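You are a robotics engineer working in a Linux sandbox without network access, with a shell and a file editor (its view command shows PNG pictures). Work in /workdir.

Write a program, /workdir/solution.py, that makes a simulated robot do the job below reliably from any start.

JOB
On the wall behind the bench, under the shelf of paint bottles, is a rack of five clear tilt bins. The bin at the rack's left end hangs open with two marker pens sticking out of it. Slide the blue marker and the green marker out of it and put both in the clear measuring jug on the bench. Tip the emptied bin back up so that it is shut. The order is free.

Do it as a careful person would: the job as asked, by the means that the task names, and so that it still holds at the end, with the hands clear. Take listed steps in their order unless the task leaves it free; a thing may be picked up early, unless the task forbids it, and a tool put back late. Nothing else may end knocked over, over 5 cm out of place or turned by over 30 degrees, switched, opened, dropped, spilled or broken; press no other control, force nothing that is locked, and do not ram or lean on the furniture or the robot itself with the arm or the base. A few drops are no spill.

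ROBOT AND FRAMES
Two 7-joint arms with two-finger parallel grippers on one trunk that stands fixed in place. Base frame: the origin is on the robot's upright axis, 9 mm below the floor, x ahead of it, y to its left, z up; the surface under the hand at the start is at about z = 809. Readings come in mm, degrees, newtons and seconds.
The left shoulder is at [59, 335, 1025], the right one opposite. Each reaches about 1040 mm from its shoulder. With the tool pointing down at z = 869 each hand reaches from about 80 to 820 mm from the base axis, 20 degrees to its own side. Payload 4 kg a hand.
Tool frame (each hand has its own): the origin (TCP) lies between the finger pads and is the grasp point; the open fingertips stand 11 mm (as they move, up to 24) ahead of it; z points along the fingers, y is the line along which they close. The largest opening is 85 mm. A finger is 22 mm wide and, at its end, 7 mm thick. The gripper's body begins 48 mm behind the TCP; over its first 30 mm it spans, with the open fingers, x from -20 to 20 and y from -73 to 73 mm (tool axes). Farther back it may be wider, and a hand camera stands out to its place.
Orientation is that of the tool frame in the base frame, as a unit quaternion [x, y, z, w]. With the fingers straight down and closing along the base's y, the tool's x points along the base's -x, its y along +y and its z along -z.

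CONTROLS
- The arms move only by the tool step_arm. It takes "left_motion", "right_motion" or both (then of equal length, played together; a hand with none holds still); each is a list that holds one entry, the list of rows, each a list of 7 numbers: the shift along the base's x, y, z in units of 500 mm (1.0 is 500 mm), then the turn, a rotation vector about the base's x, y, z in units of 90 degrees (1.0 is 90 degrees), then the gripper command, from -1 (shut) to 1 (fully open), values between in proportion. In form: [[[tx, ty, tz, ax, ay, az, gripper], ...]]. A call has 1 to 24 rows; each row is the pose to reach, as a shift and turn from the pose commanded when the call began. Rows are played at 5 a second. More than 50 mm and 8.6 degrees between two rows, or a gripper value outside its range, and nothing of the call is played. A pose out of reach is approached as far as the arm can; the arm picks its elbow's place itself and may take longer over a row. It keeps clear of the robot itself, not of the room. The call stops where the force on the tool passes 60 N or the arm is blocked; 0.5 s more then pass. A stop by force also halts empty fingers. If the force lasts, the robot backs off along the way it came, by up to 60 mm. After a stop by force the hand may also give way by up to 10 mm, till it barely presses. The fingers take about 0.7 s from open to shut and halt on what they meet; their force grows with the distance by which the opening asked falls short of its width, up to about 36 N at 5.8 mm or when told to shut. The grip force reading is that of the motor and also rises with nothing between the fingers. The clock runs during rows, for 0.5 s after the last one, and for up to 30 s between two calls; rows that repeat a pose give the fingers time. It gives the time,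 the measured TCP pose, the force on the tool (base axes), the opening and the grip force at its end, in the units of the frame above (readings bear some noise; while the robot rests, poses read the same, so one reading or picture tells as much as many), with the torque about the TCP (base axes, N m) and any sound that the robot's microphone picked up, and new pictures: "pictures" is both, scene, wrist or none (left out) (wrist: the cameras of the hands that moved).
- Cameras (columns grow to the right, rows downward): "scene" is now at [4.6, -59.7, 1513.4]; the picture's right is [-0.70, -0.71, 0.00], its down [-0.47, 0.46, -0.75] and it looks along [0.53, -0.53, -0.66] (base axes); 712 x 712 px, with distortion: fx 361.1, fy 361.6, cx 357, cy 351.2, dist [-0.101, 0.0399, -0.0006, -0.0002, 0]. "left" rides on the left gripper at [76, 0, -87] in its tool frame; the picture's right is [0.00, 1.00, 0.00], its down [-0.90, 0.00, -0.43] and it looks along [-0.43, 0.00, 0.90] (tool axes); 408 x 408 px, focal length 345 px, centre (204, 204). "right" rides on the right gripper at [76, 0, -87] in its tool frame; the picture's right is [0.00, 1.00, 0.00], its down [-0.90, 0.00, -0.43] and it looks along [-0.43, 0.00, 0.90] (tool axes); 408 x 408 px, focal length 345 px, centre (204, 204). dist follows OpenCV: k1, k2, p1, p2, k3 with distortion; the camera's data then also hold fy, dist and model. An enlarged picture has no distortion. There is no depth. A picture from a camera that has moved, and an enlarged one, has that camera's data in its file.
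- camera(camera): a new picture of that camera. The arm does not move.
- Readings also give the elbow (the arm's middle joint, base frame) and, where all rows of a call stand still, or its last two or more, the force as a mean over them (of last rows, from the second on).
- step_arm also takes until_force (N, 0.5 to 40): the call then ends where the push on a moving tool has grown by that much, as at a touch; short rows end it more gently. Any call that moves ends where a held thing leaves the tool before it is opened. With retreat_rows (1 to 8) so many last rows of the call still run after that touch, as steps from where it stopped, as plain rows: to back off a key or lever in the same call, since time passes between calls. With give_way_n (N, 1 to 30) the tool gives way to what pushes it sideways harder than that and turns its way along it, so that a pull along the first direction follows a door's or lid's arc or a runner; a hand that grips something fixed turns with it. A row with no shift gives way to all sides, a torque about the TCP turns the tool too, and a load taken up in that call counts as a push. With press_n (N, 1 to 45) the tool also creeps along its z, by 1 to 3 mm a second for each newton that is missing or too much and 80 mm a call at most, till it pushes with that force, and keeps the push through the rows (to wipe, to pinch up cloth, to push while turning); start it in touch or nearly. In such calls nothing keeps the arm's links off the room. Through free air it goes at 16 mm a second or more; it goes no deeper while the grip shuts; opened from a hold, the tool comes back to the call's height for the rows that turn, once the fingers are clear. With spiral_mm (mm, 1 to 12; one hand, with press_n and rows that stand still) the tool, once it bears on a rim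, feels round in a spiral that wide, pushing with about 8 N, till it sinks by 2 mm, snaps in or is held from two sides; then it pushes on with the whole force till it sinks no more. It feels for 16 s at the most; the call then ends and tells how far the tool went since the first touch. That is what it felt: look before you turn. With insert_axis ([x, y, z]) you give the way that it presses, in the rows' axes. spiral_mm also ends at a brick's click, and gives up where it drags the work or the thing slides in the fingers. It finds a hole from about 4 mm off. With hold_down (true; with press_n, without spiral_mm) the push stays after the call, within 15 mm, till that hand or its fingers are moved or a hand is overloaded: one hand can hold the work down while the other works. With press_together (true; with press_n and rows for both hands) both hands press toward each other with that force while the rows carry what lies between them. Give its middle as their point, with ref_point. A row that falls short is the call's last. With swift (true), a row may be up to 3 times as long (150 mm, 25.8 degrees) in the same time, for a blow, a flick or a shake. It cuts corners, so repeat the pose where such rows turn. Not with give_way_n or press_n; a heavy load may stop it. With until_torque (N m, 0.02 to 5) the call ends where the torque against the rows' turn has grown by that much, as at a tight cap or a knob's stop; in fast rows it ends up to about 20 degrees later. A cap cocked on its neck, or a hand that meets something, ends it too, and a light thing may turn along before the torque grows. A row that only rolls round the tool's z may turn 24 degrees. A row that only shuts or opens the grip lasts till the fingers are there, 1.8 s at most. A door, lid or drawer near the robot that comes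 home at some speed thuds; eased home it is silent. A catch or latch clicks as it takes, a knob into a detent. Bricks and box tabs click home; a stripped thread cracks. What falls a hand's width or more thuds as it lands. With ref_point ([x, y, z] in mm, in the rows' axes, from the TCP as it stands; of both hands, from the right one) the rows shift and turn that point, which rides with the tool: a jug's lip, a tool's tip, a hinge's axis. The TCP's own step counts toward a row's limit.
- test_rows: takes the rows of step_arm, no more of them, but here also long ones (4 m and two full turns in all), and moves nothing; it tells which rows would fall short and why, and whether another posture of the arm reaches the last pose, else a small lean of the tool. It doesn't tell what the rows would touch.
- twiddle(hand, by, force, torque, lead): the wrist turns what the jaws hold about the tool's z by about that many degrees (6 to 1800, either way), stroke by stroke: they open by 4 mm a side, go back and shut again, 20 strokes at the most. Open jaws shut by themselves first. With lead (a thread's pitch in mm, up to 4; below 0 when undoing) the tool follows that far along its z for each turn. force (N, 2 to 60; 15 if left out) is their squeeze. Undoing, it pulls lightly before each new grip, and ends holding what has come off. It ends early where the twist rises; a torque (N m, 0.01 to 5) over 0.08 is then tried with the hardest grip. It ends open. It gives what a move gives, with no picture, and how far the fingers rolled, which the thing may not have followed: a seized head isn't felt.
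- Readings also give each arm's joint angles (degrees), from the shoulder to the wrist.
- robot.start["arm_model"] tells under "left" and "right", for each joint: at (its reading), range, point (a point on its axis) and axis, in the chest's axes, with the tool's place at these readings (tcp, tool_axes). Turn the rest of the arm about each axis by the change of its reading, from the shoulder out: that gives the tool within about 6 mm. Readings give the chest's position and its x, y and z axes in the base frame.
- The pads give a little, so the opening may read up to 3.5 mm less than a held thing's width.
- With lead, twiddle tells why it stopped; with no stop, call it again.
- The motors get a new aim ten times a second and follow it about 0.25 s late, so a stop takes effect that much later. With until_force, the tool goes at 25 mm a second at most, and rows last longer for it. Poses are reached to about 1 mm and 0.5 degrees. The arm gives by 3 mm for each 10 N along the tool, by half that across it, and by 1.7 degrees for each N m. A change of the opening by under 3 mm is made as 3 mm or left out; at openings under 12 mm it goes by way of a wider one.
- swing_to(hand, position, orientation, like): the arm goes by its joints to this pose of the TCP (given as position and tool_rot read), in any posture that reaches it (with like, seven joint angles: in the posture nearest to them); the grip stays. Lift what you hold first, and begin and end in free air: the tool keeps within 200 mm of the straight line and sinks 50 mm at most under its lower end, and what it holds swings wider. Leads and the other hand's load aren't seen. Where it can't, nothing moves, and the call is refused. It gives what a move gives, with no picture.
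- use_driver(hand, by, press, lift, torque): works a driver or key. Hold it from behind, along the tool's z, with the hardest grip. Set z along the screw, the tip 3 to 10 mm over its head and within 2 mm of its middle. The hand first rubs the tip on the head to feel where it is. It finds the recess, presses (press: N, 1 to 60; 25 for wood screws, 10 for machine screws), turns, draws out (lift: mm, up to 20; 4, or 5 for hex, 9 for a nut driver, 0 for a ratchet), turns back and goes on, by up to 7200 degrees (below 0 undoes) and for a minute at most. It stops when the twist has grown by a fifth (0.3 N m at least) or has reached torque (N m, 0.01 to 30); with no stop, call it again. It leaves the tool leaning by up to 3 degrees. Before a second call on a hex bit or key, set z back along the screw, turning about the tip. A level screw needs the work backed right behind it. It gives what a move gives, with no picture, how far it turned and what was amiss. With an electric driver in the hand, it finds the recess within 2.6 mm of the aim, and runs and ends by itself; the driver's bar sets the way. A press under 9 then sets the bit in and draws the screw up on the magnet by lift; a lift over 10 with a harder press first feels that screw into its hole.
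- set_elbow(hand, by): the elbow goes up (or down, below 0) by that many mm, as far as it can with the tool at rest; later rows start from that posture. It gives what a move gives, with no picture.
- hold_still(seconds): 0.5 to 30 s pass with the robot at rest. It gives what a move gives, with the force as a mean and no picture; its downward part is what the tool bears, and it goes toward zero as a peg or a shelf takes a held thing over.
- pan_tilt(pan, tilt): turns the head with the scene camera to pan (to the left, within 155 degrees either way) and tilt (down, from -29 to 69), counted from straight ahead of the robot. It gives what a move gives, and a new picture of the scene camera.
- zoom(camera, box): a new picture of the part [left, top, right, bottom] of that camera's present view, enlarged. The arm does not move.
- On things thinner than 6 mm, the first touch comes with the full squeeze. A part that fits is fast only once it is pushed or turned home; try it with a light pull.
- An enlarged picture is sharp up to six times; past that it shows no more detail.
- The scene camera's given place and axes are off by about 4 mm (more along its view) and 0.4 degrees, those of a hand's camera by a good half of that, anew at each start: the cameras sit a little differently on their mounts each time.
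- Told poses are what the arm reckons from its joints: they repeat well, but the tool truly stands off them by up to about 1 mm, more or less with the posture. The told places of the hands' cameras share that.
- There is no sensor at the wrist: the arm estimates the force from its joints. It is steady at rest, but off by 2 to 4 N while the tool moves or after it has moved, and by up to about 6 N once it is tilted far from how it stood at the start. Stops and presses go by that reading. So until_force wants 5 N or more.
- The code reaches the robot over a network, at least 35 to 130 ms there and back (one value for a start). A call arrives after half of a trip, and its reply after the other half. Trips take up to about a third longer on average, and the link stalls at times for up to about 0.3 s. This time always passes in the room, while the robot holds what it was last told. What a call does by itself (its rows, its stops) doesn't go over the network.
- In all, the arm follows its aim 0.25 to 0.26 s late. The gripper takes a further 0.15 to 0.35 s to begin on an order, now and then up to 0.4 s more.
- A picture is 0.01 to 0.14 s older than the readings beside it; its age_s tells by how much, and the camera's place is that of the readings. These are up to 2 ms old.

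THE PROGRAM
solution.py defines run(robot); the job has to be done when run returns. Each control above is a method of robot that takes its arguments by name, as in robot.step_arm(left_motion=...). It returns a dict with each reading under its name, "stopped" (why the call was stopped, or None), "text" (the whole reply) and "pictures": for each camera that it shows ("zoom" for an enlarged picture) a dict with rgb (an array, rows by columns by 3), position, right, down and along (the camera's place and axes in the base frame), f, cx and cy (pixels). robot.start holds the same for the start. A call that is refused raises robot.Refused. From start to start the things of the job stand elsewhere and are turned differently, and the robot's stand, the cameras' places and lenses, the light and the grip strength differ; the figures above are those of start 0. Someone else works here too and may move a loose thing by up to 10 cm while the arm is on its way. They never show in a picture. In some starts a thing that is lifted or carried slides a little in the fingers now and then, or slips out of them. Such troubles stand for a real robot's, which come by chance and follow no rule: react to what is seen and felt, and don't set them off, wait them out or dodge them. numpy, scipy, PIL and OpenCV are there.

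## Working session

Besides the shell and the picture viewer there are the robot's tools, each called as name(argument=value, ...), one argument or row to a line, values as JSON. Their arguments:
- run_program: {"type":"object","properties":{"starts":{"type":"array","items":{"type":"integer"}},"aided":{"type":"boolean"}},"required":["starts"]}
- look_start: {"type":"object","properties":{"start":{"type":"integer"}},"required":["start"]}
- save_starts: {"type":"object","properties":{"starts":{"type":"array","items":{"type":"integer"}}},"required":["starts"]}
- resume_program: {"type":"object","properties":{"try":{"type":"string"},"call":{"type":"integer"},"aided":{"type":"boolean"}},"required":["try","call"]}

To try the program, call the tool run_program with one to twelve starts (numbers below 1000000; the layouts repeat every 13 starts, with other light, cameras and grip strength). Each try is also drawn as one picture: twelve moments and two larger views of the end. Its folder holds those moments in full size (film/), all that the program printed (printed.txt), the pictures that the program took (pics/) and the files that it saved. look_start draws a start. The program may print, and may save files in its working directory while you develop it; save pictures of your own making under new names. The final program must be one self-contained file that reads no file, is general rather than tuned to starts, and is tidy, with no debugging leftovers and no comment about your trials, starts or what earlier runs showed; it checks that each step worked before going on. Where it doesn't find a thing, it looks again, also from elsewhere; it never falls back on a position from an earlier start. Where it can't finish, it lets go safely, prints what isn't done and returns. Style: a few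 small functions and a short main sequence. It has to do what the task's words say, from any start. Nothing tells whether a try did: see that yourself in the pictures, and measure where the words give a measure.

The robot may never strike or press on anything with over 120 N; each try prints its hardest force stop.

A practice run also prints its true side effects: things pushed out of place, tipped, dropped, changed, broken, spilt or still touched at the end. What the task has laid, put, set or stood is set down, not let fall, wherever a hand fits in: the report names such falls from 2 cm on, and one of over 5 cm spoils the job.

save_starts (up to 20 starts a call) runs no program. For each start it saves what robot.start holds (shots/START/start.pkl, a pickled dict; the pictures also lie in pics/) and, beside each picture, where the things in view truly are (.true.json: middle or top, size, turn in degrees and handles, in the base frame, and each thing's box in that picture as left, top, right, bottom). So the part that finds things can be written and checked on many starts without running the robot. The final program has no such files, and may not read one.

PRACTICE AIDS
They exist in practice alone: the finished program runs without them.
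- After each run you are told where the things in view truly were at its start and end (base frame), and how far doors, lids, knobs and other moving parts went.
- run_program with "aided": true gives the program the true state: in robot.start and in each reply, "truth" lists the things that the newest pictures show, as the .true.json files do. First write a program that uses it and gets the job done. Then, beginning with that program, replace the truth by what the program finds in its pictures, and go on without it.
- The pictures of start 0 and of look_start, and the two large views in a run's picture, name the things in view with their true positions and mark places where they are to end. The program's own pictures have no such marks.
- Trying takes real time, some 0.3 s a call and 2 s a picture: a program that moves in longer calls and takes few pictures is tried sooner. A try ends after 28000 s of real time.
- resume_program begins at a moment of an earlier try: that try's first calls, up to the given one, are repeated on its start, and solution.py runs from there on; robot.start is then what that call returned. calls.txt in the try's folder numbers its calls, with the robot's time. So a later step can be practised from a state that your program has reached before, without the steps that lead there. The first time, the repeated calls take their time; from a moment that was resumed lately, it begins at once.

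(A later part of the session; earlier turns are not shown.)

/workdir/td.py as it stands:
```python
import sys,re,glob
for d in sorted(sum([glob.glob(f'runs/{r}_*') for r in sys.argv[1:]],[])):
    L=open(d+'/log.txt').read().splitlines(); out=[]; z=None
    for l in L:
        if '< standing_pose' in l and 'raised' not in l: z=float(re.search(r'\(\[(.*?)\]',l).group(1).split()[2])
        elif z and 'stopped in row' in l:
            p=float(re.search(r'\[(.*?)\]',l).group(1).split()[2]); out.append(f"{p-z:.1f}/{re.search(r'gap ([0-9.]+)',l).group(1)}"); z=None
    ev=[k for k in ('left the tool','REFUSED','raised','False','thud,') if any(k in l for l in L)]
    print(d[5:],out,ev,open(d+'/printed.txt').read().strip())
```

run_program(
  starts=[56,57,58,59,60,61,62,63,64,65,66,67],
)

```text
start 56: the program ran to its end; ended at 103 s after 67 calls; force stops 0; side effects: none; picture: runs/020_start56/film.png
truly, at the start (base frame, mm): marker pen middle [768.0, -370.0, 1176.0], turned 3.0 degrees; measuring jug middle [415.0, -405.0, 880.0], turned 122.0 degrees; marker pen middle [770.0, -420.0, 1176.0], turned 3.0 degrees; first confetti bin middle [805.0, -393.0, 1155.0], turned to 38.0 degrees (shut 0.0, open 38.0); heat press top platen middle [593.0, 337.0, 911.0], turned to -0.8 degrees (shut 0.0, open 62.0); drying cabinet door middle [568.0, -509.0, 928.0], turned to 0.0 degrees (shut 0.0, open 115.0); coaster blank middle [294.0, 381.0, 809.0], turned 4.0 degrees; misprinted card middle [327.0, -248.0, 808.0], turned -87.0 degrees; coaster blank middle [302.0, 231.0, 809.0], turned 1.0 degrees; heat press heat dial middle [591.0, 166.0, 905.0], turned to 0.0 degrees (shut 0.0, open 180.0); wrapped mug blank middle [319.0, -79.0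, 855.0], turned -87.0 degrees; heat press middle [644.0, 292.0, 872.0], turned -87.0 degrees; mug press clamp lever middle [704.0, -173.0, 982.0], turned to 0.0 degrees (shut 0.0, open 50.0); heat press power switch middle [676.0, 191.0, 902.0], turned to -0.0 degrees (shut 0.0, open 40.0); wet watercolor card middle [345.0, -588.0, 808.0], turned -87.0 degrees; misprinted card middle [311.0, 51.0, 808.0], turned -87.0 degrees
truly, at the end (base frame, mm): marker pen middle [410.0, -419.0, 881.0], turned 21.0 degrees; measuring jug middle [415.0, -405.0, 880.0], turned 122.0 degrees; marker pen middle [419.0, -438.0, 882.0], turned 29.0 degrees; first confetti bin middle [833.0, -392.0, 1149.0], turned to -0.0 degrees (shut 0.0, open 38.0); glitter jar middle [830.0, -389.0, 1392.0], turned -102.0 degrees; mica jar middle [847.0, -491.0, 1140.0], turned -104.0 degrees; first mica bin middle [839.0, -516.0, 1149.0], turned to -0.0 degrees (shut 0.0, open 38.0); glitter jar middle [832.0, -452.0, 1392.0], turned -107.0 degrees; mica jar middle [850.0, -541.0, 1140.0], turned -90.0 degrees; glitter jar middle [838.0, -515.0, 1392.0], turned -99.0 degrees; acrylic paint bottle middle [825.0, -283.0, 1417.0], turned -86.0 degrees; acrylic paint bottle middle [822.0, -239.0, 1417.0], turned -75.0 degrees; heat press top platen middle [593.0, 337.0, 911.0], turned to -0.8 degrees (shut 0.0, open 62.0); glitter jar middle [840.0, -576.0, 1392.0], turned -91.0 degrees; coaster blank middle [294.0, 381.0, 809.0], turned 4.0 degrees; acrylic paint bottle middle [819.0, -192.0, 1417.0], turned -92.0 degrees
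truly, parts that move: first confetti bin turns from 0 (shut) to 38 (open) degrees: 38 at the start, -0 to 38 on the way, -0 at the end; heat press top platen turns from 0 (shut) to 62 (open) degrees: -0.8 at the start, -0.8 to -0.8 on the way, -0.8 at the end; drying cabinet door turns from 0 (shut) to 115 (open) degrees: 0 at the start, 0 to 0 on the way, 0 at the end; heat press heat dial turns from 0 (shut) to 180 (open) degrees: 0 at the start, 0 to 0 on the way, 0 at the end; mug press clamp lever turns from 0 (shut) to 50 (open) degrees: 0 at the start, 0 to 0 on the way, 0 at the end; heat press power switch turns from 0 (shut) to 40 (open) degrees: -0 at the start, -0 to -0 on the way, -0 at the end; first mica bin turns from 0 (shut) to 38 (open) degrees: -0 at the start, -0 to -0 on the way, -0 at the end; first flock bin turns from 0 (shut) to 38 (open) degrees: -0 at the start, -0 to -0 on the way, -0 at the end

start 57: the program ran to its end; ended at 104 s after 67 calls; force stops 0; side effects: none; picture: runs/020_start57/film.png
truly, at the start (base frame, mm): marker pen middle [607.0, -709.0, 1163.0], turned -43.0 degrees; measuring jug middle [261.0, -442.0, 867.0], turned -29.0 degrees; marker pen middle [573.0, -745.0, 1163.0], turned -43.0 degrees; first confetti bin middle [616.0, -751.0, 1143.0], turned to 38.0 degrees (shut 0.0, open 38.0); drying cabinet start key middle [247.0, -800.0, 895.0], slid to -0.0 (shut 0.0, open 4.0); drying cabinet door middle [368.0, -662.0, 915.0], turned to 0.0 degrees (shut 0.0, open 115.0); wet watercolor card middle [157.0, -557.0, 795.0], turned -133.0 degrees; drying cabinet middle [446.0, -782.0, 915.0], turned -133.0 degrees; filled resin mold middle [-41.0, -770.0, 801.0], turned -44.0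 degrees; first flock bin middle [467.0, -954.0, 1137.0], turned to -0.0 degrees (shut 0.0, open 38.0); flock jar middle [490.0, -942.0, 1127.0], turned -140.0 degrees; flock jar middle [456.0, -978.0, 1127.0], turned -154.0 degrees; first mica bin middle [552.0, -862.0, 1137.0], turned to -0.0 degrees (shut 0.0, open 38.0); mica jar middle [541.0, -887.0, 1127.0], turned -136.0 degrees; first sand bin middle [382.0, -1046.0, 1137.0], turned to -0.0 degrees (shut 0.0, open 38.0); sand jar middle [405.0, -1033.0, 1127.0], turned -135.0 degrees
truly, at the end (base frame, mm): marker pen middle [256.0, -431.0, 865.0], turned -101.0 degrees; measuring jug middle [261.0, -442.0, 867.0], turned -29.0 degrees; marker pen middle [234.0, -418.0, 870.0], turned -108.0 degrees; first confetti bin middle [637.0, -771.0, 1137.0], turned to -0.0 degrees (shut 0.0, open 38.0); glitter jar middle [636.0, -767.0, 1380.0], turned -148.0 degrees; first mica bin middle [552.0, -862.0, 1137.0], turned to -0.0 degrees (shut 0.0, open 38.0); mica jar middle [575.0, -850.0, 1127.0], turned -150.0 degrees; glitter jar middle [593.0, -812.0, 1380.0], turned -153.0 degrees; mica jar middle [541.0, -887.0, 1127.0], turned -136.0 degrees; glitter jar middle [552.0, -860.0, 1380.0], turned -144.0 degrees; acrylic paint bottle middle [709.0, -690.0, 1405.0], turned -132.0 degrees; acrylic paint bottle middle [739.0, -656.0, 1405.0], turned -121.0 degrees; glitter jar middle [509.0, -904.0, 1380.0], turned -137.0 degrees; flock jar middle [490.0, -942.0, 1127.0], turned -140.0 degrees; drying cabinet door middle [368.0, -662.0, 915.0], turned to 0.0 degrees (shut 0.0, open 115.0); acrylic paint bottle middle [771.0, -622.0, 1405.0], turned -138.0 degrees
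truly, parts that move: first confetti bin turns from 0 (shut) to 38 (open) degrees: 38 at the start, -0 to 38 on the way, -0 at the end; drying cabinet start key slides from 0 (shut) to 4 (open) mm: -0 at the start, -0 to -0 on the way, -0 at the end; drying cabinet door turns from 0 (shut) to 115 (open) degrees: 0 at the start, 0 to 0 on the way, 0 at the end; first flock bin turns from 0 (shut) to 38 (open) degrees: -0 at the start, -0 to -0 on the way, -0 at the end; first mica bin turns from 0 (shut) to 38 (open) degrees: -0 at the start, -0 to -0 on the way, -0 at the end; first sand bin turns from 0 (shut) to 38 (open) degrees: -0 at the start, -0 to -0 on the way, -0 at the end; mug press clamp lever turns from 0 (shut) to 50 (open) degrees: 0 at the start, 0 to 0 on the way, 0 at the end; mug press power switch turns from 0 (shut) to 40 (open) degrees: -0 at the start, -0 to -0 on the way, -0 at the end

start 58: the program ran to its end; ended at 110 s after 68 calls; force stops 0; side effects: none; picture: runs/020_start58/film.png
truly, at the start (base frame, mm): measuring jug middle [454.0, -288.0, 872.0], turned 40.0 degrees; drying cabinet door middle [454.0, -486.0, 920.0], turned to 0.0 degrees (shut 0.0, open 115.0); wet watercolor card middle [254.0, -361.0, 800.0], turned -138.0 degrees; drying cabinet start key middle [320.0, -612.0, 899.0], slid to -0.0 (shut 0.0, open 4.0); drying cabinet middle [520.0, -613.0, 919.0], turned -139.0 degrees; misprinted card middle [509.0, -136.0, 800.0], turned -139.0 degrees; first mica bin middle [617.0, -703.0, 1141.0], turned to -0.0 degrees (shut 0.0, open 38.0); mica jar middle [642.0, -694.0, 1132.0], turned -155.0 degrees
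truly, at the end (base frame, mm): marker pen middle [442.0, -293.0, 868.0], turned -103.0 degrees; measuring jug middle [454.0, -289.0, 872.0], turned 41.0 degrees; marker pen middle [426.0, -306.0, 871.0], turned -110.0 degrees; first confetti bin middle [711.0, -621.0, 1141.0], turned to -0.0 degrees (shut 0.0, open 38.0); glitter jar middle [711.0, -617.0, 1384.0], turned -153.0 degrees; first mica bin middle [617.0, -703.0, 1141.0], turned to -0.0 degrees (shut 0.0, open 38.0); mica jar middle [642.0, -694.0, 1132.0], turned -155.0 degrees; glitter jar middle [663.0, -658.0, 1384.0], turned -159.0 degrees; mica jar middle [604.0, -727.0, 1132.0], turned -141.0 degrees; glitter jar middle [617.0, -701.0, 1384.0], turned -150.0 degrees; acrylic paint bottle middle [791.0, -547.0, 1409.0], turned -138.0 degrees; glitter jar middle [571.0, -741.0, 1384.0], turned -143.0 degrees; acrylic paint bottle middle [824.0, -517.0, 1409.0], turned -127.0 degrees; flock jar middle [548.0, -776.0, 1132.0], turned -146.0 degrees; drying cabinet door middle [454.0, -486.0, 920.0], turned to 0.0 degrees (shut 0.0, open 115.0); first flock bin middle [523.0, -786.0, 1141.0], turned to -0.0 degrees (shut 0.0, open 38.0)
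truly, parts that move: drying cabinet door turns from 0 (shut) to 115 (open) degrees: 0 at the start, 0 to 0 on the way, 0 at the end; drying cabinet start key slides from 0 (shut) to 4 (open) mm: -0 at the start, -0 to -0 on the way, -0 at the end; first mica bin turns from 0 (shut) to 38 (open) degrees: -0 at the start, -0 to -0 on the way, -0 at the end; first chalk bin turns from 0 (shut) to 38 (open) degrees: -0 at the start, -0 to -0 on the way, -0 at the end; first sand bin turns from 0 (shut) to 38 (open) degrees: -0 at the start, -0 to -0 on the way, -0 at the end; first flock bin turns from 0 (shut) to 38 (open) degrees: -0 at the start, -0 to -0 on the way, -0 at the end; first confetti bin turns from 0 (shut) to 38 (open) degrees: 38 at the start, -0 to 38 on the way, -0 at the end; resin lamp start key slides from 0 (shut) to 4 (open) mm: -0 at the start, -0 to -0 on the way, -0 at the end

start 59: the program ran to its end; ended at 106 s after 68 calls; force stops 0; side effects: none; picture: runs/020_start59/film.png
truly, at the start (base frame, mm): marker pen middle [780.0, 121.0, 1160.0], turned 6.0 degrees; measuring jug middle [483.0, 234.0, 864.0], turned 108.0 degrees; marker pen middle [785.0, 71.0, 1160.0], turned 6.0 degrees; first confetti bin middle [818.0, 99.0, 1140.0], turned to 38.0 degrees (shut 0.0, open 38.0); wrapped mug blank middle [318.0, 391.0, 840.0], turned -84.0 degrees; filled resin mold middle [398.0, -405.0, 798.0], turned 5.0 degrees; misprinted card middle [335.0, 222.0, 792.0], turned -84.0 degrees; drying cabinet start key middle [611.0, -210.0, 892.0], slid to -0.0 (shut 0.0, open 4.0); mug press clamp lever middle [707.0, 314.0, 967.0], turned to 0.0 degrees (shut 0.0, open 50.0); filled resin mold middle [408.0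, -505.0, 798.0], turned -1.0 degrees; misprinted card middle [305.0, 520.0, 792.0], turned -84.0 degrees; wet watercolor card middle [369.0, -117.0, 792.0], turned -84.0 degrees; drying cabinet door middle [587.0, -27.0, 912.0], turned to 0.0 degrees (shut 0.0, open 115.0); mug press middle [695.0, 388.0, 852.0], turned -84.0 degrees; mug press heater jaw middle [687.0, 472.0, 853.0], slid to -0.0 (shut 0.0, open 5.0); mug press power switch middle [707.0, 270.0, 848.0], turned to -0.0 degrees (shut 0.0, open 40.0)
truly, at the end (base frame, mm): marker pen middle [480.0, 223.0, 861.0], turned 30.0 degrees; measuring jug middle [483.0, 233.0, 864.0], turned 108.0 degrees; marker pen middle [480.0, 198.0, 867.0], turned 16.0 degrees; first confetti bin middle [846.0, 102.0, 1134.0], turned to -0.0 degrees (shut 0.0, open 38.0); glitter jar middle [844.0, 104.0, 1377.0], turned -99.0 degrees; mica jar middle [865.0, 4.0, 1124.0], turned -101.0 degrees; first mica bin middle [859.0, -22.0, 1134.0], turned to -0.0 degrees (shut 0.0, open 38.0); glitter jar middle [849.0, 42.0, 1377.0], turned -105.0 degrees; mica jar middle [870.0, -46.0, 1124.0], turned -87.0 degrees; acrylic paint bottle middle [834.0, 210.0, 1402.0], turned -84.0 degrees; glitter jar middle [857.0, -21.0, 1377.0], turned -96.0 degrees; acrylic paint bottle middle [828.0, 254.0, 1402.0], turned -72.0 degrees; glitter jar middle [862.0, -82.0, 1377.0], turned -89.0 degrees; acrylic paint bottle middle [824.0, 301.0, 1402.0], turned -90.0 degrees; flock jar middle [878.0, -121.0, 1124.0], turned -92.0 degrees; drying cabinet door middle [587.0, -27.0, 912.0], turned to 0.0 degrees (shut 0.0, open 115.0)
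truly, parts that move: first confetti bin turns from 0 (shut) to 38 (open) degrees: 38 at the start, -0 to 38 on the way, -0 at the end; drying cabinet start key slides from 0 (shut) to 4 (open) mm: -0 at the start, -0 to -0 on the way, -0 at the end; mug press clamp lever turns from 0 (shut) to 50 (open) degrees: 0 at the start, 0 to 0 on the way, 0 at the end; drying cabinet door turns from 0 (shut) to 115 (open) degrees: 0 at the start, 0 to 0 on the way, 0 at the end; mug press heater jaw slides from 0 (shut) to 5 (open) mm: -0 at the start, -0 to -0 on the way, -0 at the end; mug press power switch turns from 0 (shut) to 40 (open) degrees: -0 at the start, -0 to -0 on the way, -0 at the end; first mica bin turns from 0 (shut) to 38 (open) degrees: -0 at the start, -0 to -0 on the way, -0 at the end; first flock bin turns from 0 (shut) to 38 (open) degrees: -0 at the start, -0 to -0 on the way, -0 at the end

start 60: the program ran to its end; ended at 115 s after 68 calls; force stops 0; side effects: none; picture: runs/020_start60/film.png
truly, at the start (base frame, mm): marker pen middle [882.0, 328.0, 1168.0], turned 2.0 degrees; measuring jug middle [497.0, 280.0, 872.0], turned 116.0 degrees; marker pen middle [883.0, 278.0, 1168.0], turned 2.0 degrees; first confetti bin middle [918.0, 304.0, 1148.0], turned to 38.0 degrees (shut 0.0, open 38.0); filled resin mold middle [467.0, -270.0, 806.0], turned -4.0 degrees; misprinted card middle [444.0, 460.0, 800.0], turned -88.0 degrees; battery pack middle [571.0, -407.0, 831.0], turned -78.0 degrees; filled resin mold middle [464.0, -170.0, 806.0], turned 1.0 degrees; drying cabinet door middle [679.0, 194.0, 920.0], turned to 0.0 degrees (shut 0.0, open 115.0); wet watercolor card middle [455.0, 120.0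, 800.0], turned -88.0 degrees; wrapped mug blank middle [439.0, 630.0, 848.0], turned -88.0 degrees; striped paper sheet middle [383.0, -633.0, 800.0], its own corners [[278.0, -700.0, 800.0], [477.0, -715.0, 800.0], [488.0, -565.0, 800.0], [289.0, -551.0, 800.0]], 100% lying open
truly, at the end (base frame, mm): marker pen middle [499.0, 267.0, 868.0], turned -51.0 degrees; measuring jug middle [497.0, 280.0, 872.0], turned 116.0 degrees; marker pen middle [493.0, 248.0, 875.0], turned -3.0 degrees; first confetti bin middle [946.0, 305.0, 1141.0], turned to -0.0 degrees (shut 0.0, open 38.0); glitter jar middle [944.0, 307.0, 1385.0], turned -103.0 degrees; first mica bin middle [950.0, 180.0, 1141.0], turned to -0.0 degrees (shut 0.0, open 38.0); glitter jar middle [944.0, 245.0, 1385.0], turned -108.0 degrees; mica jar middle [958.0, 205.0, 1132.0], turned -105.0 degrees; mica jar middle [960.0, 155.0, 1132.0], turned -91.0 degrees; glitter jar middle [949.0, 182.0, 1385.0], turned -100.0 degrees; acrylic paint bottle middle [941.0, 414.0, 1410.0], turned -87.0 degrees; acrylic paint bottle middle [939.0, 458.0, 1410.0], turned -76.0 degrees; glitter jar middle [949.0, 121.0, 1385.0], turned -93.0 degrees; flock jar middle [962.0, 80.0, 1132.0], turned -96.0 degrees; drying cabinet door middle [679.0, 194.0, 920.0], turned to 0.0 degrees (shut 0.0, open 115.0); acrylic paint bottle middle [937.0, 505.0, 1410.0], turned -94.0 degrees
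truly, parts that move: first confetti bin turns from 0 (shut) to 38 (open) degrees: 38 at the start, -0 to 38 on the way, -0 at the end; drying cabinet door turns from 0 (shut) to 115 (open) degrees: 0 at the start, 0 to 0 on the way, 0 at the end; first mica bin turns from 0 (shut) to 38 (open) degrees: -0 at the start, -0 to -0 on the way, -0 at the end; first flock bin turns from 0 (shut) to 38 (open) degrees: -0 at the start, -0 to -0 on the way, -0 at the end; drying cabinet start key slides from 0 (shut) to 4 (open) mm: -0 at the start, -0 to -0 on the way, -0 at the end; mug press clamp lever turns from 0 (shut) to 50 (open) degrees: 0 at the start, 0 to 0 on the way, 0 at the end; mug press power switch turns from 0 (shut) to 40 (open) degrees: -0 at the start, -0 to -0 on the way, -0 at the end

start 61: the program ran to its end; ended at 113 s after 68 calls; force stops 0; side effects: none; picture: runs/020_start61/film.png
truly, at the start (base frame, mm): marker pen middle [868.0, -419.0, 1167.0], turned -7.0 degrees; measuring jug middle [581.0, -234.0, 871.0], turned 101.0 degrees; marker pen middle [862.0, -468.0, 1167.0], turned -7.0 degrees; first confetti bin middle [901.0, -448.0, 1146.0], turned to 38.0 degrees (shut 0.0, open 38.0); misprinted card middle [455.0, -224.0, 799.0], turned -97.0 degrees; coaster blank middle [510.0, 252.0, 800.0], turned -9.0 degrees; coaster blank middle [527.0, 401.0, 800.0], turned -6.0 degrees; drying cabinet door middle [648.0, -522.0, 919.0], turned to 0.0 degrees (shut 0.0, open 115.0); wet watercolor card middle [415.0, -562.0, 799.0], turned -97.0 degrees; wrapped mug blank middle [475.0, -56.0, 846.0], turned -97.0 degrees; misprinted card middle [489.0, 74.0, 799.0], turned -97.0 degrees
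truly, at the end (base frame, mm): marker pen middle [578.0, -238.0, 868.0], turned 4.0 degrees; measuring jug middle [581.0, -234.0, 871.0], turned 101.0 degrees; marker pen middle [569.0, -260.0, 873.0], turned -4.0 degrees; first confetti bin middle [929.0, -451.0, 1140.0], turned to -0.0 degrees (shut 0.0, open 38.0); glitter jar middle [927.0, -448.0, 1383.0], turned -112.0 degrees; mica jar middle [926.0, -551.0, 1131.0], turned -113.0 degrees; first mica bin middle [914.0, -575.0, 1140.0], turned to -0.0 degrees (shut 0.0, open 38.0); glitter jar middle [918.0, -510.0, 1383.0], turned -117.0 degrees; mica jar middle [920.0, -601.0, 1131.0], turned -99.0 degrees; glitter jar middle [913.0, -573.0, 1383.0], turned -108.0 degrees; acrylic paint bottle middle [939.0, -343.0, 1408.0], turned -96.0 degrees; acrylic paint bottle middle [943.0, -298.0, 1408.0], turned -85.0 degrees; glitter jar middle [905.0, -634.0, 1383.0], turned -101.0 degrees; flock jar middle [912.0, -675.0, 1131.0], turned -104.0 degrees; acrylic paint bottle middle [949.0, -252.0, 1408.0], turned -102.0 degrees; drying cabinet door middle [648.0, -522.0, 919.0], turned to 0.0 degrees (shut 0.0, open 115.0)
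truly, parts that move: first confetti bin turns from 0 (shut) to 38 (open) degrees: 38 at the start, -0 to 38 on the way, -0 at the end; drying cabinet door turns from 0 (shut) to 115 (open) degrees: 0 at the start, 0 to 0 on the way, 0 at the end; first mica bin turns from 0 (shut) to 38 (open) degrees: -0 at the start, -0 to -0 on the way, -0 at the end; first flock bin turns from 0 (shut) to 38 (open) degrees: -0 at the start, -0 to -0 on the way, -0 at the end; mug press clamp lever turns from 0 (shut) to 50 (open) degrees: 0 at the start, 0 to 0 on the way, 0 at the end; mug press power switch turns from 0 (shut) to 40 (open) degrees: -0 at the start, -0 to -0 on the way, -0 at the end; mug press heater jaw slides from 0 (shut) to 5 (open) mm: -0 at the start, -0 to -0 on the way, -0 at the end; mug press draw bar slides from 0 (shut) to 16 (open) mm: 0 at the start, 0 to 0 on the way, 0 at the end

start 62: the program ran to its end; ended at 105 s after 67 calls; force stops 0; side effects: none; picture: runs/020_start62/film.png
truly, at the start (base frame, mm): marker pen middle [628.0, -689.0, 1159.0], turned -45.0 degrees; measuring jug middle [362.0, -502.0, 863.0], turned 146.0 degrees; marker pen middle [593.0, -724.0, 1159.0], turned -45.0 degrees; first confetti bin middle [636.0, -732.0, 1138.0], turned to 38.0 degrees (shut 0.0, open 38.0); misprinted card middle [422.0, -281.0, 791.0], turned -135.0 degrees; drying cabinet door middle [391.0, -634.0, 911.0], turned to 0.0 degrees (shut 0.0, open 115.0); wrapped mug blank middle [542.0, -161.0, 838.0], turned -135.0 degrees; mug press clamp lever middle [731.0, -509.0, 965.0], turned to 0.0 degrees (shut 0.0, open 50.0); wet watercolor card middle [183.0, -523.0, 791.0], turned -135.0 degrees
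truly, at the end (base frame, mm): marker pen middle [366.0, -504.0, 864.0], turned -62.0 degrees; measuring jug middle [362.0, -502.0, 863.0], turned 146.0 degrees; marker pen middle [347.0, -516.0, 867.0], turned -43.0 degrees; first confetti bin middle [656.0, -752.0, 1132.0], turned to -0.0 degrees (shut 0.0, open 38.0); glitter jar middle [656.0, -748.0, 1375.0], turned -150.0 degrees; mica jar middle [592.0, -829.0, 1123.0], turned -151.0 degrees; first mica bin middle [568.0, -840.0, 1132.0], turned to -0.0 degrees (shut 0.0, open 38.0); glitter jar middle [611.0, -792.0, 1375.0], turned -155.0 degrees; mica jar middle [557.0, -864.0, 1123.0], turned -138.0 degrees; glitter jar middle [568.0, -838.0, 1375.0], turned -146.0 degrees; acrylic paint bottle middle [731.0, -673.0, 1400.0], turned -134.0 degrees; acrylic paint bottle middle [762.0, -640.0, 1400.0], turned -123.0 degrees; glitter jar middle [524.0, -881.0, 1375.0], turned -139.0 degrees; flock jar middle [504.0, -918.0, 1123.0], turned -142.0 degrees; drying cabinet door middle [391.0, -634.0, 911.0], turned to 0.0 degrees (shut 0.0, open 115.0); acrylic paint bottle middle [794.0, -608.0, 1400.0], turned -140.0 degrees
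truly, parts that move: first confetti bin turns from 0 (shut) to 38 (open) degrees: 38 at the start, -0 to 38 on the way, -0 at the end; drying cabinet door turns from 0 (shut) to 115 (open) degrees: 0 at the start, 0 to 0 on the way, 0 at the end; mug press clamp lever turns from 0 (shut) to 50 (open) degrees: 0 at the start, 0 to 0 on the way, 0 at the end; drying cabinet start key slides from 0 (shut) to 4 (open) mm: -0 at the start, -0 to -0 on the way, -0 at the end; first sand bin turns from 0 (shut) to 38 (open) degrees: -0 at the start, -0 to -0 on the way, -0 at the end; first flock bin turns from 0 (shut) to 38 (open) degrees: -0 at the start, -0 to -0 on the way, -0 at the end; first mica bin turns from 0 (shut) to 38 (open) degrees: -0 at the start, -0 to -0 on the way, -0 at the end; first chalk bin turns from 0 (shut) to 38 (open) degrees: -0 at the start, -0 to -0 on the way, -0 at the end

start 63: the program ran to its end; ended at 115 s after 68 calls; force stops 0; side effects: none; picture: runs/020_start63/film.png
truly, at the start (base frame, mm): marker pen middle [750.0, 255.0, 1173.0], turned 2.0 degrees; measuring jug middle [427.0, 240.0, 877.0], turned 106.0 degrees; marker pen middle [751.0, 205.0, 1173.0], turned 2.0 degrees; first confetti bin middle [786.0, 231.0, 1152.0], turned to 38.0 degrees (shut 0.0, open 38.0); filled resin mold middle [334.0, -342.0, 810.0], turned -5.0 degrees; battery pack middle [439.0, -479.0, 835.0], turned -78.0 degrees; misprinted card middle [312.0, 387.0, 805.0], turned -88.0 degrees; filled resin mold middle [331.0, -242.0, 810.0], turned 1.0 degrees; drying cabinet door middle [547.0, 121.0, 925.0], turned to 0.0 degrees (shut 0.0, open 115.0); wrapped mug blank middle [308.0, 557.0, 852.0], turned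 -88.0 degrees; mug press clamp lever middle [690.0, 454.0, 979.0], turned to 0.0 degrees (shut 0.0, open 50.0); resin lamp start key middle [689.0, -312.0, 898.0], slid to -0.0 (shut 0.0, open 4.0); drying cabinet start key middle [557.0, -63.0, 904.0], slid to -0.0 (shut 0.0, open 4.0); mug press power switch middle [687.0, 409.0, 861.0], turned to -0.0 degrees (shut 0.0, open 40.0); wet watercolor card middle [323.0, 47.0, 805.0], turned -88.0 degrees; resin lamp tray middle [688.0, -272.0, 828.0], slid to 0.0 (shut 0.0, open 105.0)
truly, at the end (base frame, mm): marker pen middle [423.0, 231.0, 874.0], turned 28.0 degrees; measuring jug middle [427.0, 239.0, 877.0], turned 106.0 degrees; marker pen middle [422.0, 206.0, 879.0], turned 16.0 degrees; first confetti bin middle [814.0, 232.0, 1146.0], turned to -0.0 degrees (shut 0.0, open 38.0); glitter jar middle [812.0, 235.0, 1389.0], turned -103.0 degrees; mica jar middle [826.0, 133.0, 1137.0], turned -105.0 degrees; first mica bin middle [818.0, 107.0, 1146.0], turned to -0.0 degrees (shut 0.0, open 38.0); glitter jar middle [812.0, 172.0, 1389.0], turned -109.0 degrees; mica jar middle [828.0, 83.0, 1137.0], turned -91.0 degrees; glitter jar middle [817.0, 109.0, 1389.0], turned -100.0 degrees; acrylic paint bottle middle [809.0, 341.0, 1414.0], turned -88.0 degrees; acrylic paint bottle middle [807.0, 386.0, 1414.0], turned -76.0 degrees; glitter jar middle [817.0, 48.0, 1389.0], turned -93.0 degrees; flock jar middle [830.0, 8.0, 1137.0], turned -96.0 degrees; acrylic paint bottle middle [806.0, 432.0, 1414.0], turned -94.0 degrees; drying cabinet door middle [547.0, 121.0, 925.0], turned to 0.0 degrees (shut 0.0, open 115.0)
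truly, parts that move: first confetti bin turns from 0 (shut) to 38 (open) degrees: 38 at the start, -0 to 38 on the way, -0 at the end; drying cabinet door turns from 0 (shut) to 115 (open) degrees: 0 at the start, 0 to 0 on the way, 0 at the end; mug press clamp lever turns from 0 (shut) to 50 (open) degrees: 0 at the start, 0 to 0 on the way, 0 at the end; resin lamp start key slides from 0 (shut) to 4 (open) mm: -0 at the start, -0 to -0 on the way, -0 at the end; drying cabinet start key slides from 0 (shut) to 4 (open) mm: -0 at the start, -0 to -0 on the way, -0 at the end; mug press power switch turns from 0 (shut) to 40 (open) degrees: -0 at the start, -0 to -0 on the way, -0 at the end; resin lamp tray slides from 0 (shut) to 105 (open) mm: 0 at the start, 0 to 0 on the way, 0 at the end; first mica bin turns from 0 (shut) to 38 (open) degrees: -0 at the start, -0 to -0 on the way, -0 at the end

start 64: the program ran to its end; ended at 102 s after 67 calls; force stops 0; side effects: none; picture: runs/020_start64/film.png
truly, at the start (base frame, mm): marker pen middle [690.0, -654.0, 1160.0], turned -7.0 degrees; measuring jug middle [406.0, -463.0, 864.0], turned -118.0 degrees; marker pen middle [684.0, -704.0, 1160.0], turned -7.0 degrees; first confetti bin middle [722.0, -683.0, 1139.0], turned to 38.0 degrees (shut 0.0, open 38.0); heat press top platen middle [637.0, 72.0, 895.0], turned to -0.8 degrees (shut 0.0, open 62.0); heat press middle [680.0, 19.0, 856.0], turned -97.0 degrees; acrylic paint bottle middle [825.0, -30.0, 1401.0], turned -88.0 degrees; heat press power switch middle [694.0, -86.0, 886.0], turned to -0.0 degrees (shut 0.0, open 40.0); acrylic paint bottle middle [818.0, -75.0, 1401.0], turned -90.0 degrees; wet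 watercolor card middle [237.0, -798.0, 792.0], turned -97.0 degrees; heat press plug middle [881.0, -128.0, 921.0], turned -97.0 degrees; heat press heat dial middle [606.0, -96.0, 889.0], turned to 0.0 degrees (shut 0.0, open 180.0); drying cabinet door middle [469.0, -758.0, 912.0], turned to 0.0 degrees (shut 0.0, open 115.0); acrylic paint bottle middle [813.0, -121.0, 1401.0], turned -95.0 degrees; misprinted card middle [276.0, -460.0, 792.0], turned -97.0 degrees; heat press cord middle [821.0, -114.0, 815.0]
truly, at the end (base frame, mm): marker pen middle [409.0, -450.0, 860.0], turned 28.0 degrees; measuring jug middle [407.0, -463.0, 864.0], turned -118.0 degrees; marker pen middle [409.0, -472.0, 867.0], turned 48.0 degrees; first confetti bin middle [750.0, -687.0, 1133.0], turned to -0.0 degrees (shut 0.0, open 38.0); glitter jar middle [748.0, -684.0, 1376.0], turned -112.0 degrees; mica jar middle [748.0, -787.0, 1124.0], turned -113.0 degrees; first mica bin middle [736.0, -811.0, 1133.0], turned to -0.0 degrees (shut 0.0, open 38.0); glitter jar middle [739.0, -746.0, 1376.0], turned -117.0 degrees; heat press top platen middle [637.0, 72.0, 895.0], turned to -0.8 degrees (shut 0.0, open 62.0); mica jar middle [742.0, -837.0, 1124.0], turned -100.0 degrees; glitter jar middle [735.0, -809.0, 1376.0], turned -108.0 degrees; acrylic paint bottle middle [761.0, -578.0, 1401.0], turned -96.0 degrees; acrylic paint bottle middle [765.0, -534.0, 1401.0], turned -85.0 degrees; acrylic paint bottle middle [831.0, 13.0, 1401.0], turned -94.0 degrees; glitter jar middle [726.0, -870.0, 1376.0], turned -101.0 degrees; heat press middle [680.0, 19.0, 856.0], turned -97.0 degrees
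truly, parts that move: first confetti bin turns from 0 (shut) to 38 (open) degrees: 38 at the start, -0 to 38 on the way, -0 at the end; heat press top platen turns from 0 (shut) to 62 (open) degrees: -0.8 at the start, -0.8 to -0.8 on the way, -0.8 at the end; heat press power switch turns from 0 (shut) to 40 (open) degrees: -0 at the start, -0 to -0 on the way, -0 at the end; heat press heat dial turns from 0 (shut) to 180 (open) degrees: 0 at the start, 0 to 0 on the way, 0 at the end; drying cabinet door turns from 0 (shut) to 115 (open) degrees: 0 at the start, 0 to 0 on the way, 0 at the end; first mica bin turns from 0 (shut) to 38 (open) degrees: -0 at the start, -0 to -0 on the way, -0 at the end; mug press clamp lever turns from 0 (shut) to 50 (open) degrees: 0 at the start, 0 to 0 on the way, 0 at the end; mug press power switch turns from 0 (shut) to 40 (open) degrees: -0 at the start, -0 to -0 on the way, -0 at the end

start 65: the program ran to its end; ended at 102 s after 67 calls; force stops 0; side effects: none; picture: runs/020_start65/film.png
truly, at the start (base frame, mm): measuring jug middle [396.0, -517.0, 881.0], turned -103.0 degrees; first confetti bin middle [764.0, -595.0, 1157.0], turned to 38.0 degrees (shut 0.0, open 38.0); heat press top platen middle [658.0, 157.0, 912.0], turned to -0.8 degrees (shut 0.0, open 62.0); wrapped mug blank middle [327.0, -215.0, 857.0], turned -95.0 degrees; misprinted card middle [312.0, -384.0, 810.0], turned -95.0 degrees; coaster blank middle [368.0, 244.0, 811.0], turned -4.0 degrees; mug press clamp lever middle [695.0, -363.0, 984.0], turned to 0.0 degrees (shut 0.0, open 50.0); heat press heat dial middle [631.0, -11.0, 907.0], turned to 0.0 degrees (shut 0.0, open 180.0); coaster blank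 middle [355.0, 94.0, 811.0], turned -8.0 degrees; heat press middle [702.0, 106.0, 874.0], turned -95.0 degrees; heat press power switch middle [719.0, 1.0, 903.0], turned to -0.0 degrees (shut 0.0, open 40.0); misprinted card middle [339.0, -85.0, 810.0], turned -95.0 degrees; mug press power switch middle [686.0, -407.0, 865.0], turned to -0.0 degrees (shut 0.0, open 40.0); mug press middle [697.0, -288.0, 869.0], turned -95.0 degrees; drying cabinet door middle [513.0, -676.0, 929.0], turned to 0.0 degrees (shut 0.0, open 115.0); mug press heater jaw middle [704.0, -204.0, 870.0], slid to -0.0 (shut 0.0, open 5.0)
truly, at the end (base frame, mm): marker pen middle [395.0, -501.0, 878.0], turned 24.0 degrees; measuring jug middle [396.0, -517.0, 881.0], turned -103.0 degrees; marker pen middle [390.0, -522.0, 884.0], turned 40.0 degrees; first confetti bin middle [792.0, -597.0, 1151.0], turned to -0.0 degrees (shut 0.0, open 38.0); glitter jar middle [790.0, -595.0, 1394.0], turned -110.0 degrees; glitter jar middle [782.0, -657.0, 1394.0], turned -115.0 degrees; mica jar middle [792.0, -698.0, 1141.0], turned -112.0 degrees; first mica bin middle [781.0, -722.0, 1151.0], turned to -0.0 degrees (shut 0.0, open 38.0); heat press top platen middle [658.0, 157.0, 912.0], turned to -0.8 degrees (shut 0.0, open 62.0); mica jar middle [787.0, -748.0, 1141.0], turned -98.0 degrees; glitter jar middle [779.0, -720.0, 1394.0], turned -107.0 degrees; acrylic paint bottle middle [799.0, -489.0, 1419.0], turned -94.0 degrees; acrylic paint bottle middle [802.0, -444.0, 1419.0], turned -83.0 degrees; glitter jar middle [773.0, -781.0, 1394.0], turned -99.0 degrees; flock jar middle [781.0, -822.0, 1141.0], turned -103.0 degrees; acrylic paint bottle middle [807.0, -398.0, 1419.0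], turned -101.0 degrees
truly, parts that move: first confetti bin turns from 0 (shut) to 38 (open) degrees: 38 at the start, -0 to 38 on the way, -0 at the end; heat press top platen turns from 0 (shut) to 62 (open) degrees: -0.8 at the start, -0.8 to -0.8 on the way, -0.8 at the end; mug press clamp lever turns from 0 (shut) to 50 (open) degrees: 0 at the start, 0 to 0 on the way, 0 at the end; heat press heat dial turns from 0 (shut) to 180 (open) degrees: 0 at the start, 0 to 0 on the way, 0 at the end; heat press power switch turns from 0 (shut) to 40 (open) degrees: -0 at the start, -0 to -0 on the way, -0 at the end; mug press power switch turns from 0 (shut) to 40 (open) degrees: -0 at the start, -0 to -0 on the way, -0 at the end; drying cabinet door turns from 0 (shut) to 115 (open) degrees: 0 at the start, 0 to 0 on the way, 0 at the end; mug press heater jaw slides from 0 (shut) to 5 (open) mm: -0 at the start, -0 to -0 on the way, -0 at the end

start 66: the program ran to its end; ended at 114 s after 69 calls; force stops 0; side effects: none; picture: runs/020_start66/film.png
truly, at the start (base frame, mm): marker pen middle [704.0, 270.0, 1167.0], turned 6.0 degrees; measuring jug middle [344.0, 193.0, 871.0], turned -18.0 degrees; marker pen middle [709.0, 220.0, 1167.0], turned 6.0 degrees; first confetti bin middle [742.0, 249.0, 1147.0], turned to 38.0 degrees (shut 0.0, open 38.0); mug press clamp lever middle [630.0, 464.0, 974.0], turned to 0.0 degrees (shut 0.0, open 50.0); filled resin mold middle [333.0, -356.0, 805.0], turned 0.0 degrees; drying cabinet door middle [511.0, 121.0, 919.0], turned to 0.0 degrees (shut 0.0, open 115.0); filled resin mold middle [322.0, -257.0, 805.0], turned 5.0 degrees; battery pack middle [447.0, -485.0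, 830.0], turned -74.0 degrees; misprinted card middle [258.0, 370.0, 799.0], turned -84.0 degrees; wrapped mug blank middle [241.0, 539.0, 847.0], turned -84.0 degrees; mug press power switch middle [630.0, 419.0, 855.0], turned to -0.0 degrees (shut 0.0, open 40.0); resin lamp start key middle [684.0, -300.0, 892.0], slid to -0.0 (shut 0.0, open 4.0); drying cabinet start key middle [535.0, -61.0, 899.0], slid to -0.0 (shut 0.0, open 4.0); mug press middle [618.0, 538.0, 859.0], turned -84.0 degrees; resin lamp tray middle [680.0, -260.0, 823.0], slid to 0.0 (shut 0.0, open 105.0)
truly, at the end (base frame, mm): marker pen middle [315.0, 194.0, 872.0], turned 36.0 degrees; measuring jug middle [344.0, 193.0, 871.0], turned -18.0 degrees; marker pen middle [331.0, 177.0, 874.0], turned 36.0 degrees; first confetti bin middle [770.0, 252.0, 1140.0], turned to -0.0 degrees (shut 0.0, open 38.0); glitter jar middle [767.0, 254.0, 1384.0], turned -99.0 degrees; glitter jar middle [772.0, 191.0, 1384.0], turned -104.0 degrees; first mica bin middle [783.0, 127.0, 1140.0], turned to -0.0 degrees (shut 0.0, open 38.0); mica jar middle [789.0, 153.0, 1131.0], turned -101.0 degrees; glitter jar middle [781.0, 129.0, 1384.0], turned -96.0 degrees; mica jar middle [794.0, 103.0, 1131.0], turned -87.0 degrees; acrylic paint bottle middle [757.0, 360.0, 1409.0], turned -83.0 degrees; acrylic paint bottle middle [751.0, 404.0, 1409.0], turned -72.0 degrees; glitter jar middle [786.0, 68.0, 1384.0], turned -88.0 degrees; flock jar middle [802.0, 29.0, 1131.0], turned -92.0 degrees; drying cabinet door middle [511.0, 121.0, 919.0], turned to 0.0 degrees (shut 0.0, open 115.0); acrylic paint bottle middle [747.0, 450.0, 1409.0], turned -90.0 degrees
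truly, parts that move: first confetti bin turns from 0 (shut) to 38 (open) degrees: 38 at the start, -0 to 38 on the way, -0 at the end; mug press clamp lever turns from 0 (shut) to 50 (open) degrees: 0 at the start, 0 to 0 on the way, 0 at the end; drying cabinet door turns from 0 (shut) to 115 (open) degrees: 0 at the start, 0 to 0 on the way, 0 at the end; mug press power switch turns from 0 (shut) to 40 (open) degrees: -0 at the start, -0 to -0 on the way, -0 at the end; resin lamp start key slides from 0 (shut) to 4 (open) mm: -0 at the start, -0 to -0 on the way, -0 at the end; drying cabinet start key slides from 0 (shut) to 4 (open) mm: -0 at the start, -0 to -0 on the way, -0 at the end; resin lamp tray slides from 0 (shut) to 105 (open) mm: 0 at the start, 0 to 0 on the way, 0 at the end; heat press heat dial turns from 0 (shut) to 180 (open) degrees: 0 at the start, 0 to 0 on the way, 0 at the end

start 67: the program ran to its end; ended at 110 s after 68 calls; force stops 0; side effects: none; picture: runs/020_start67/film.png
truly, at the start (base frame, mm): marker pen middle [857.0, -336.0, 1161.0], turned -4.0 degrees; measuring jug middle [515.0, -335.0, 865.0], turned -5.0 degrees; marker pen middle [854.0, -386.0, 1161.0], turned -4.0 degrees; first confetti bin middle [891.0, -364.0, 1140.0], turned to 38.0 degrees (shut 0.0, open 38.0); drying cabinet door middle [642.0, -449.0, 913.0], turned to 0.0 degrees (shut 0.0, open 115.0); coaster blank middle [470.0, 318.0, 794.0], turned -7.0 degrees; coaster blank middle [481.0, 468.0, 794.0], turned -3.0 degrees; misprinted card middle [436.0, -160.0, 793.0], turned -94.0 degrees; wet watercolor card middle [411.0, -500.0, 793.0], turned -94.0 degrees; misprinted card middle [457.0, 139.0, 793.0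], turned -94.0 degrees; drying cabinet start key middle [634.0, -633.0, 892.0], slid to -0.0 (shut 0.0, open 4.0); mug press clamp lever middle [819.0, -133.0, 967.0], turned to 0.0 degrees (shut 0.0, open 50.0); drying cabinet middle [778.0, -493.0, 912.0], turned -94.0 degrees; first mica bin middle [910.0, -490.0, 1134.0], turned to -0.0 degrees (shut 0.0, open 38.0); mica jar middle [921.0, -466.0, 1125.0], turned -111.0 degrees; mug press power switch middle [811.0, -177.0, 849.0], turned to -0.0 degrees (shut 0.0, open 40.0)
truly, at the end (base frame, mm): marker pen middle [493.0, -329.0, 859.0], turned 0.0 degrees; measuring jug middle [515.0, -335.0, 865.0], turned -5.0 degrees; marker pen middle [494.0, -346.0, 862.0], turned 62.0 degrees; first confetti bin middle [919.0, -366.0, 1134.0], turned to -0.0 degrees (shut 0.0, open 38.0); glitter jar middle [917.0, -363.0, 1377.0], turned -109.0 degrees; mica jar middle [921.0, -466.0, 1125.0], turned -111.0 degrees; first mica bin middle [910.0, -490.0, 1134.0], turned to -0.0 degrees (shut 0.0, open 38.0); glitter jar middle [911.0, -426.0, 1377.0], turned -114.0 degrees; mica jar middle [917.0, -516.0, 1125.0], turned -97.0 degrees; glitter jar middle [909.0, -489.0, 1377.0], turned -106.0 degrees; acrylic paint bottle middle [925.0, -257.0, 1402.0], turned -93.0 degrees; acrylic paint bottle middle [927.0, -213.0, 1402.0], turned -82.0 degrees; glitter jar middle [903.0, -550.0, 1377.0], turned -98.0 degrees; flock jar middle [912.0, -591.0, 1125.0], turned -102.0 degrees; drying cabinet door middle [642.0, -449.0, 913.0], turned to 0.0 degrees (shut 0.0, open 115.0); acrylic paint bottle middle [931.0, -166.0, 1402.0], turned -100.0 degrees
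truly, parts that move: first confetti bin turns from 0 (shut) to 38 (open) degrees: 38 at the start, -0 to 38 on the way, -0 at the end; drying cabinet door turns from 0 (shut) to 115 (open) degrees: 0 at the start, 0 to 0 on the way, 0 at the end; drying cabinet start key slides from 0 (shut) to 4 (open) mm: -0 at the start, -0 to -0 on the way, -0 at the end; mug press clamp lever turns from 0 (shut) to 50 (open) degrees: 0 at the start, 0 to 0 on the way, 0 at the end; first mica bin turns from 0 (shut) to 38 (open) degrees: -0 at the start, -0 to -0 on the way, -0 at the end; mug press power switch turns from 0 (shut) to 40 (open) degrees: -0 at the start, -0 to -0 on the way, -0 at the end; first flock bin turns from 0 (shut) to 38 (open) degrees: -0 at the start, -0 to -0 on the way, -0 at the end
```

```bash
cd /workdir && python3 td.py 020
```

```text
020_start56 ['0.2/17.7', '0.3/17.7'] [] 
020_start57 ['1.1/17.7', '2.1/17.7'] [] 
020_start58 ['-2.6/16.8', '1.0/15.5'] [] 
020_start59 ['1.9/17.2', '1.3/17.2'] [] 
020_start60 ['-0.8/17.6', '1.6/17.6'] [] 
020_start61 ['0.3/17.7', '-1.8/17.7'] [] 
020_start62 ['-0.9/17.1', '2.8/15.2'] [] 
020_start63 ['-2.9/17.6', '-1.5/17.6'] [] 
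020_start64 ['3.8/15.1', '2.1/15.1'] [] 
020_start65 ['1.9/15.2', '0.2/15.6'] [] 
020_start66 ['-7.7/17.7', '-4.3/17.7'] [] 
020_start67 ['1.7/15.2', '0.6/15.2'] [] 
```

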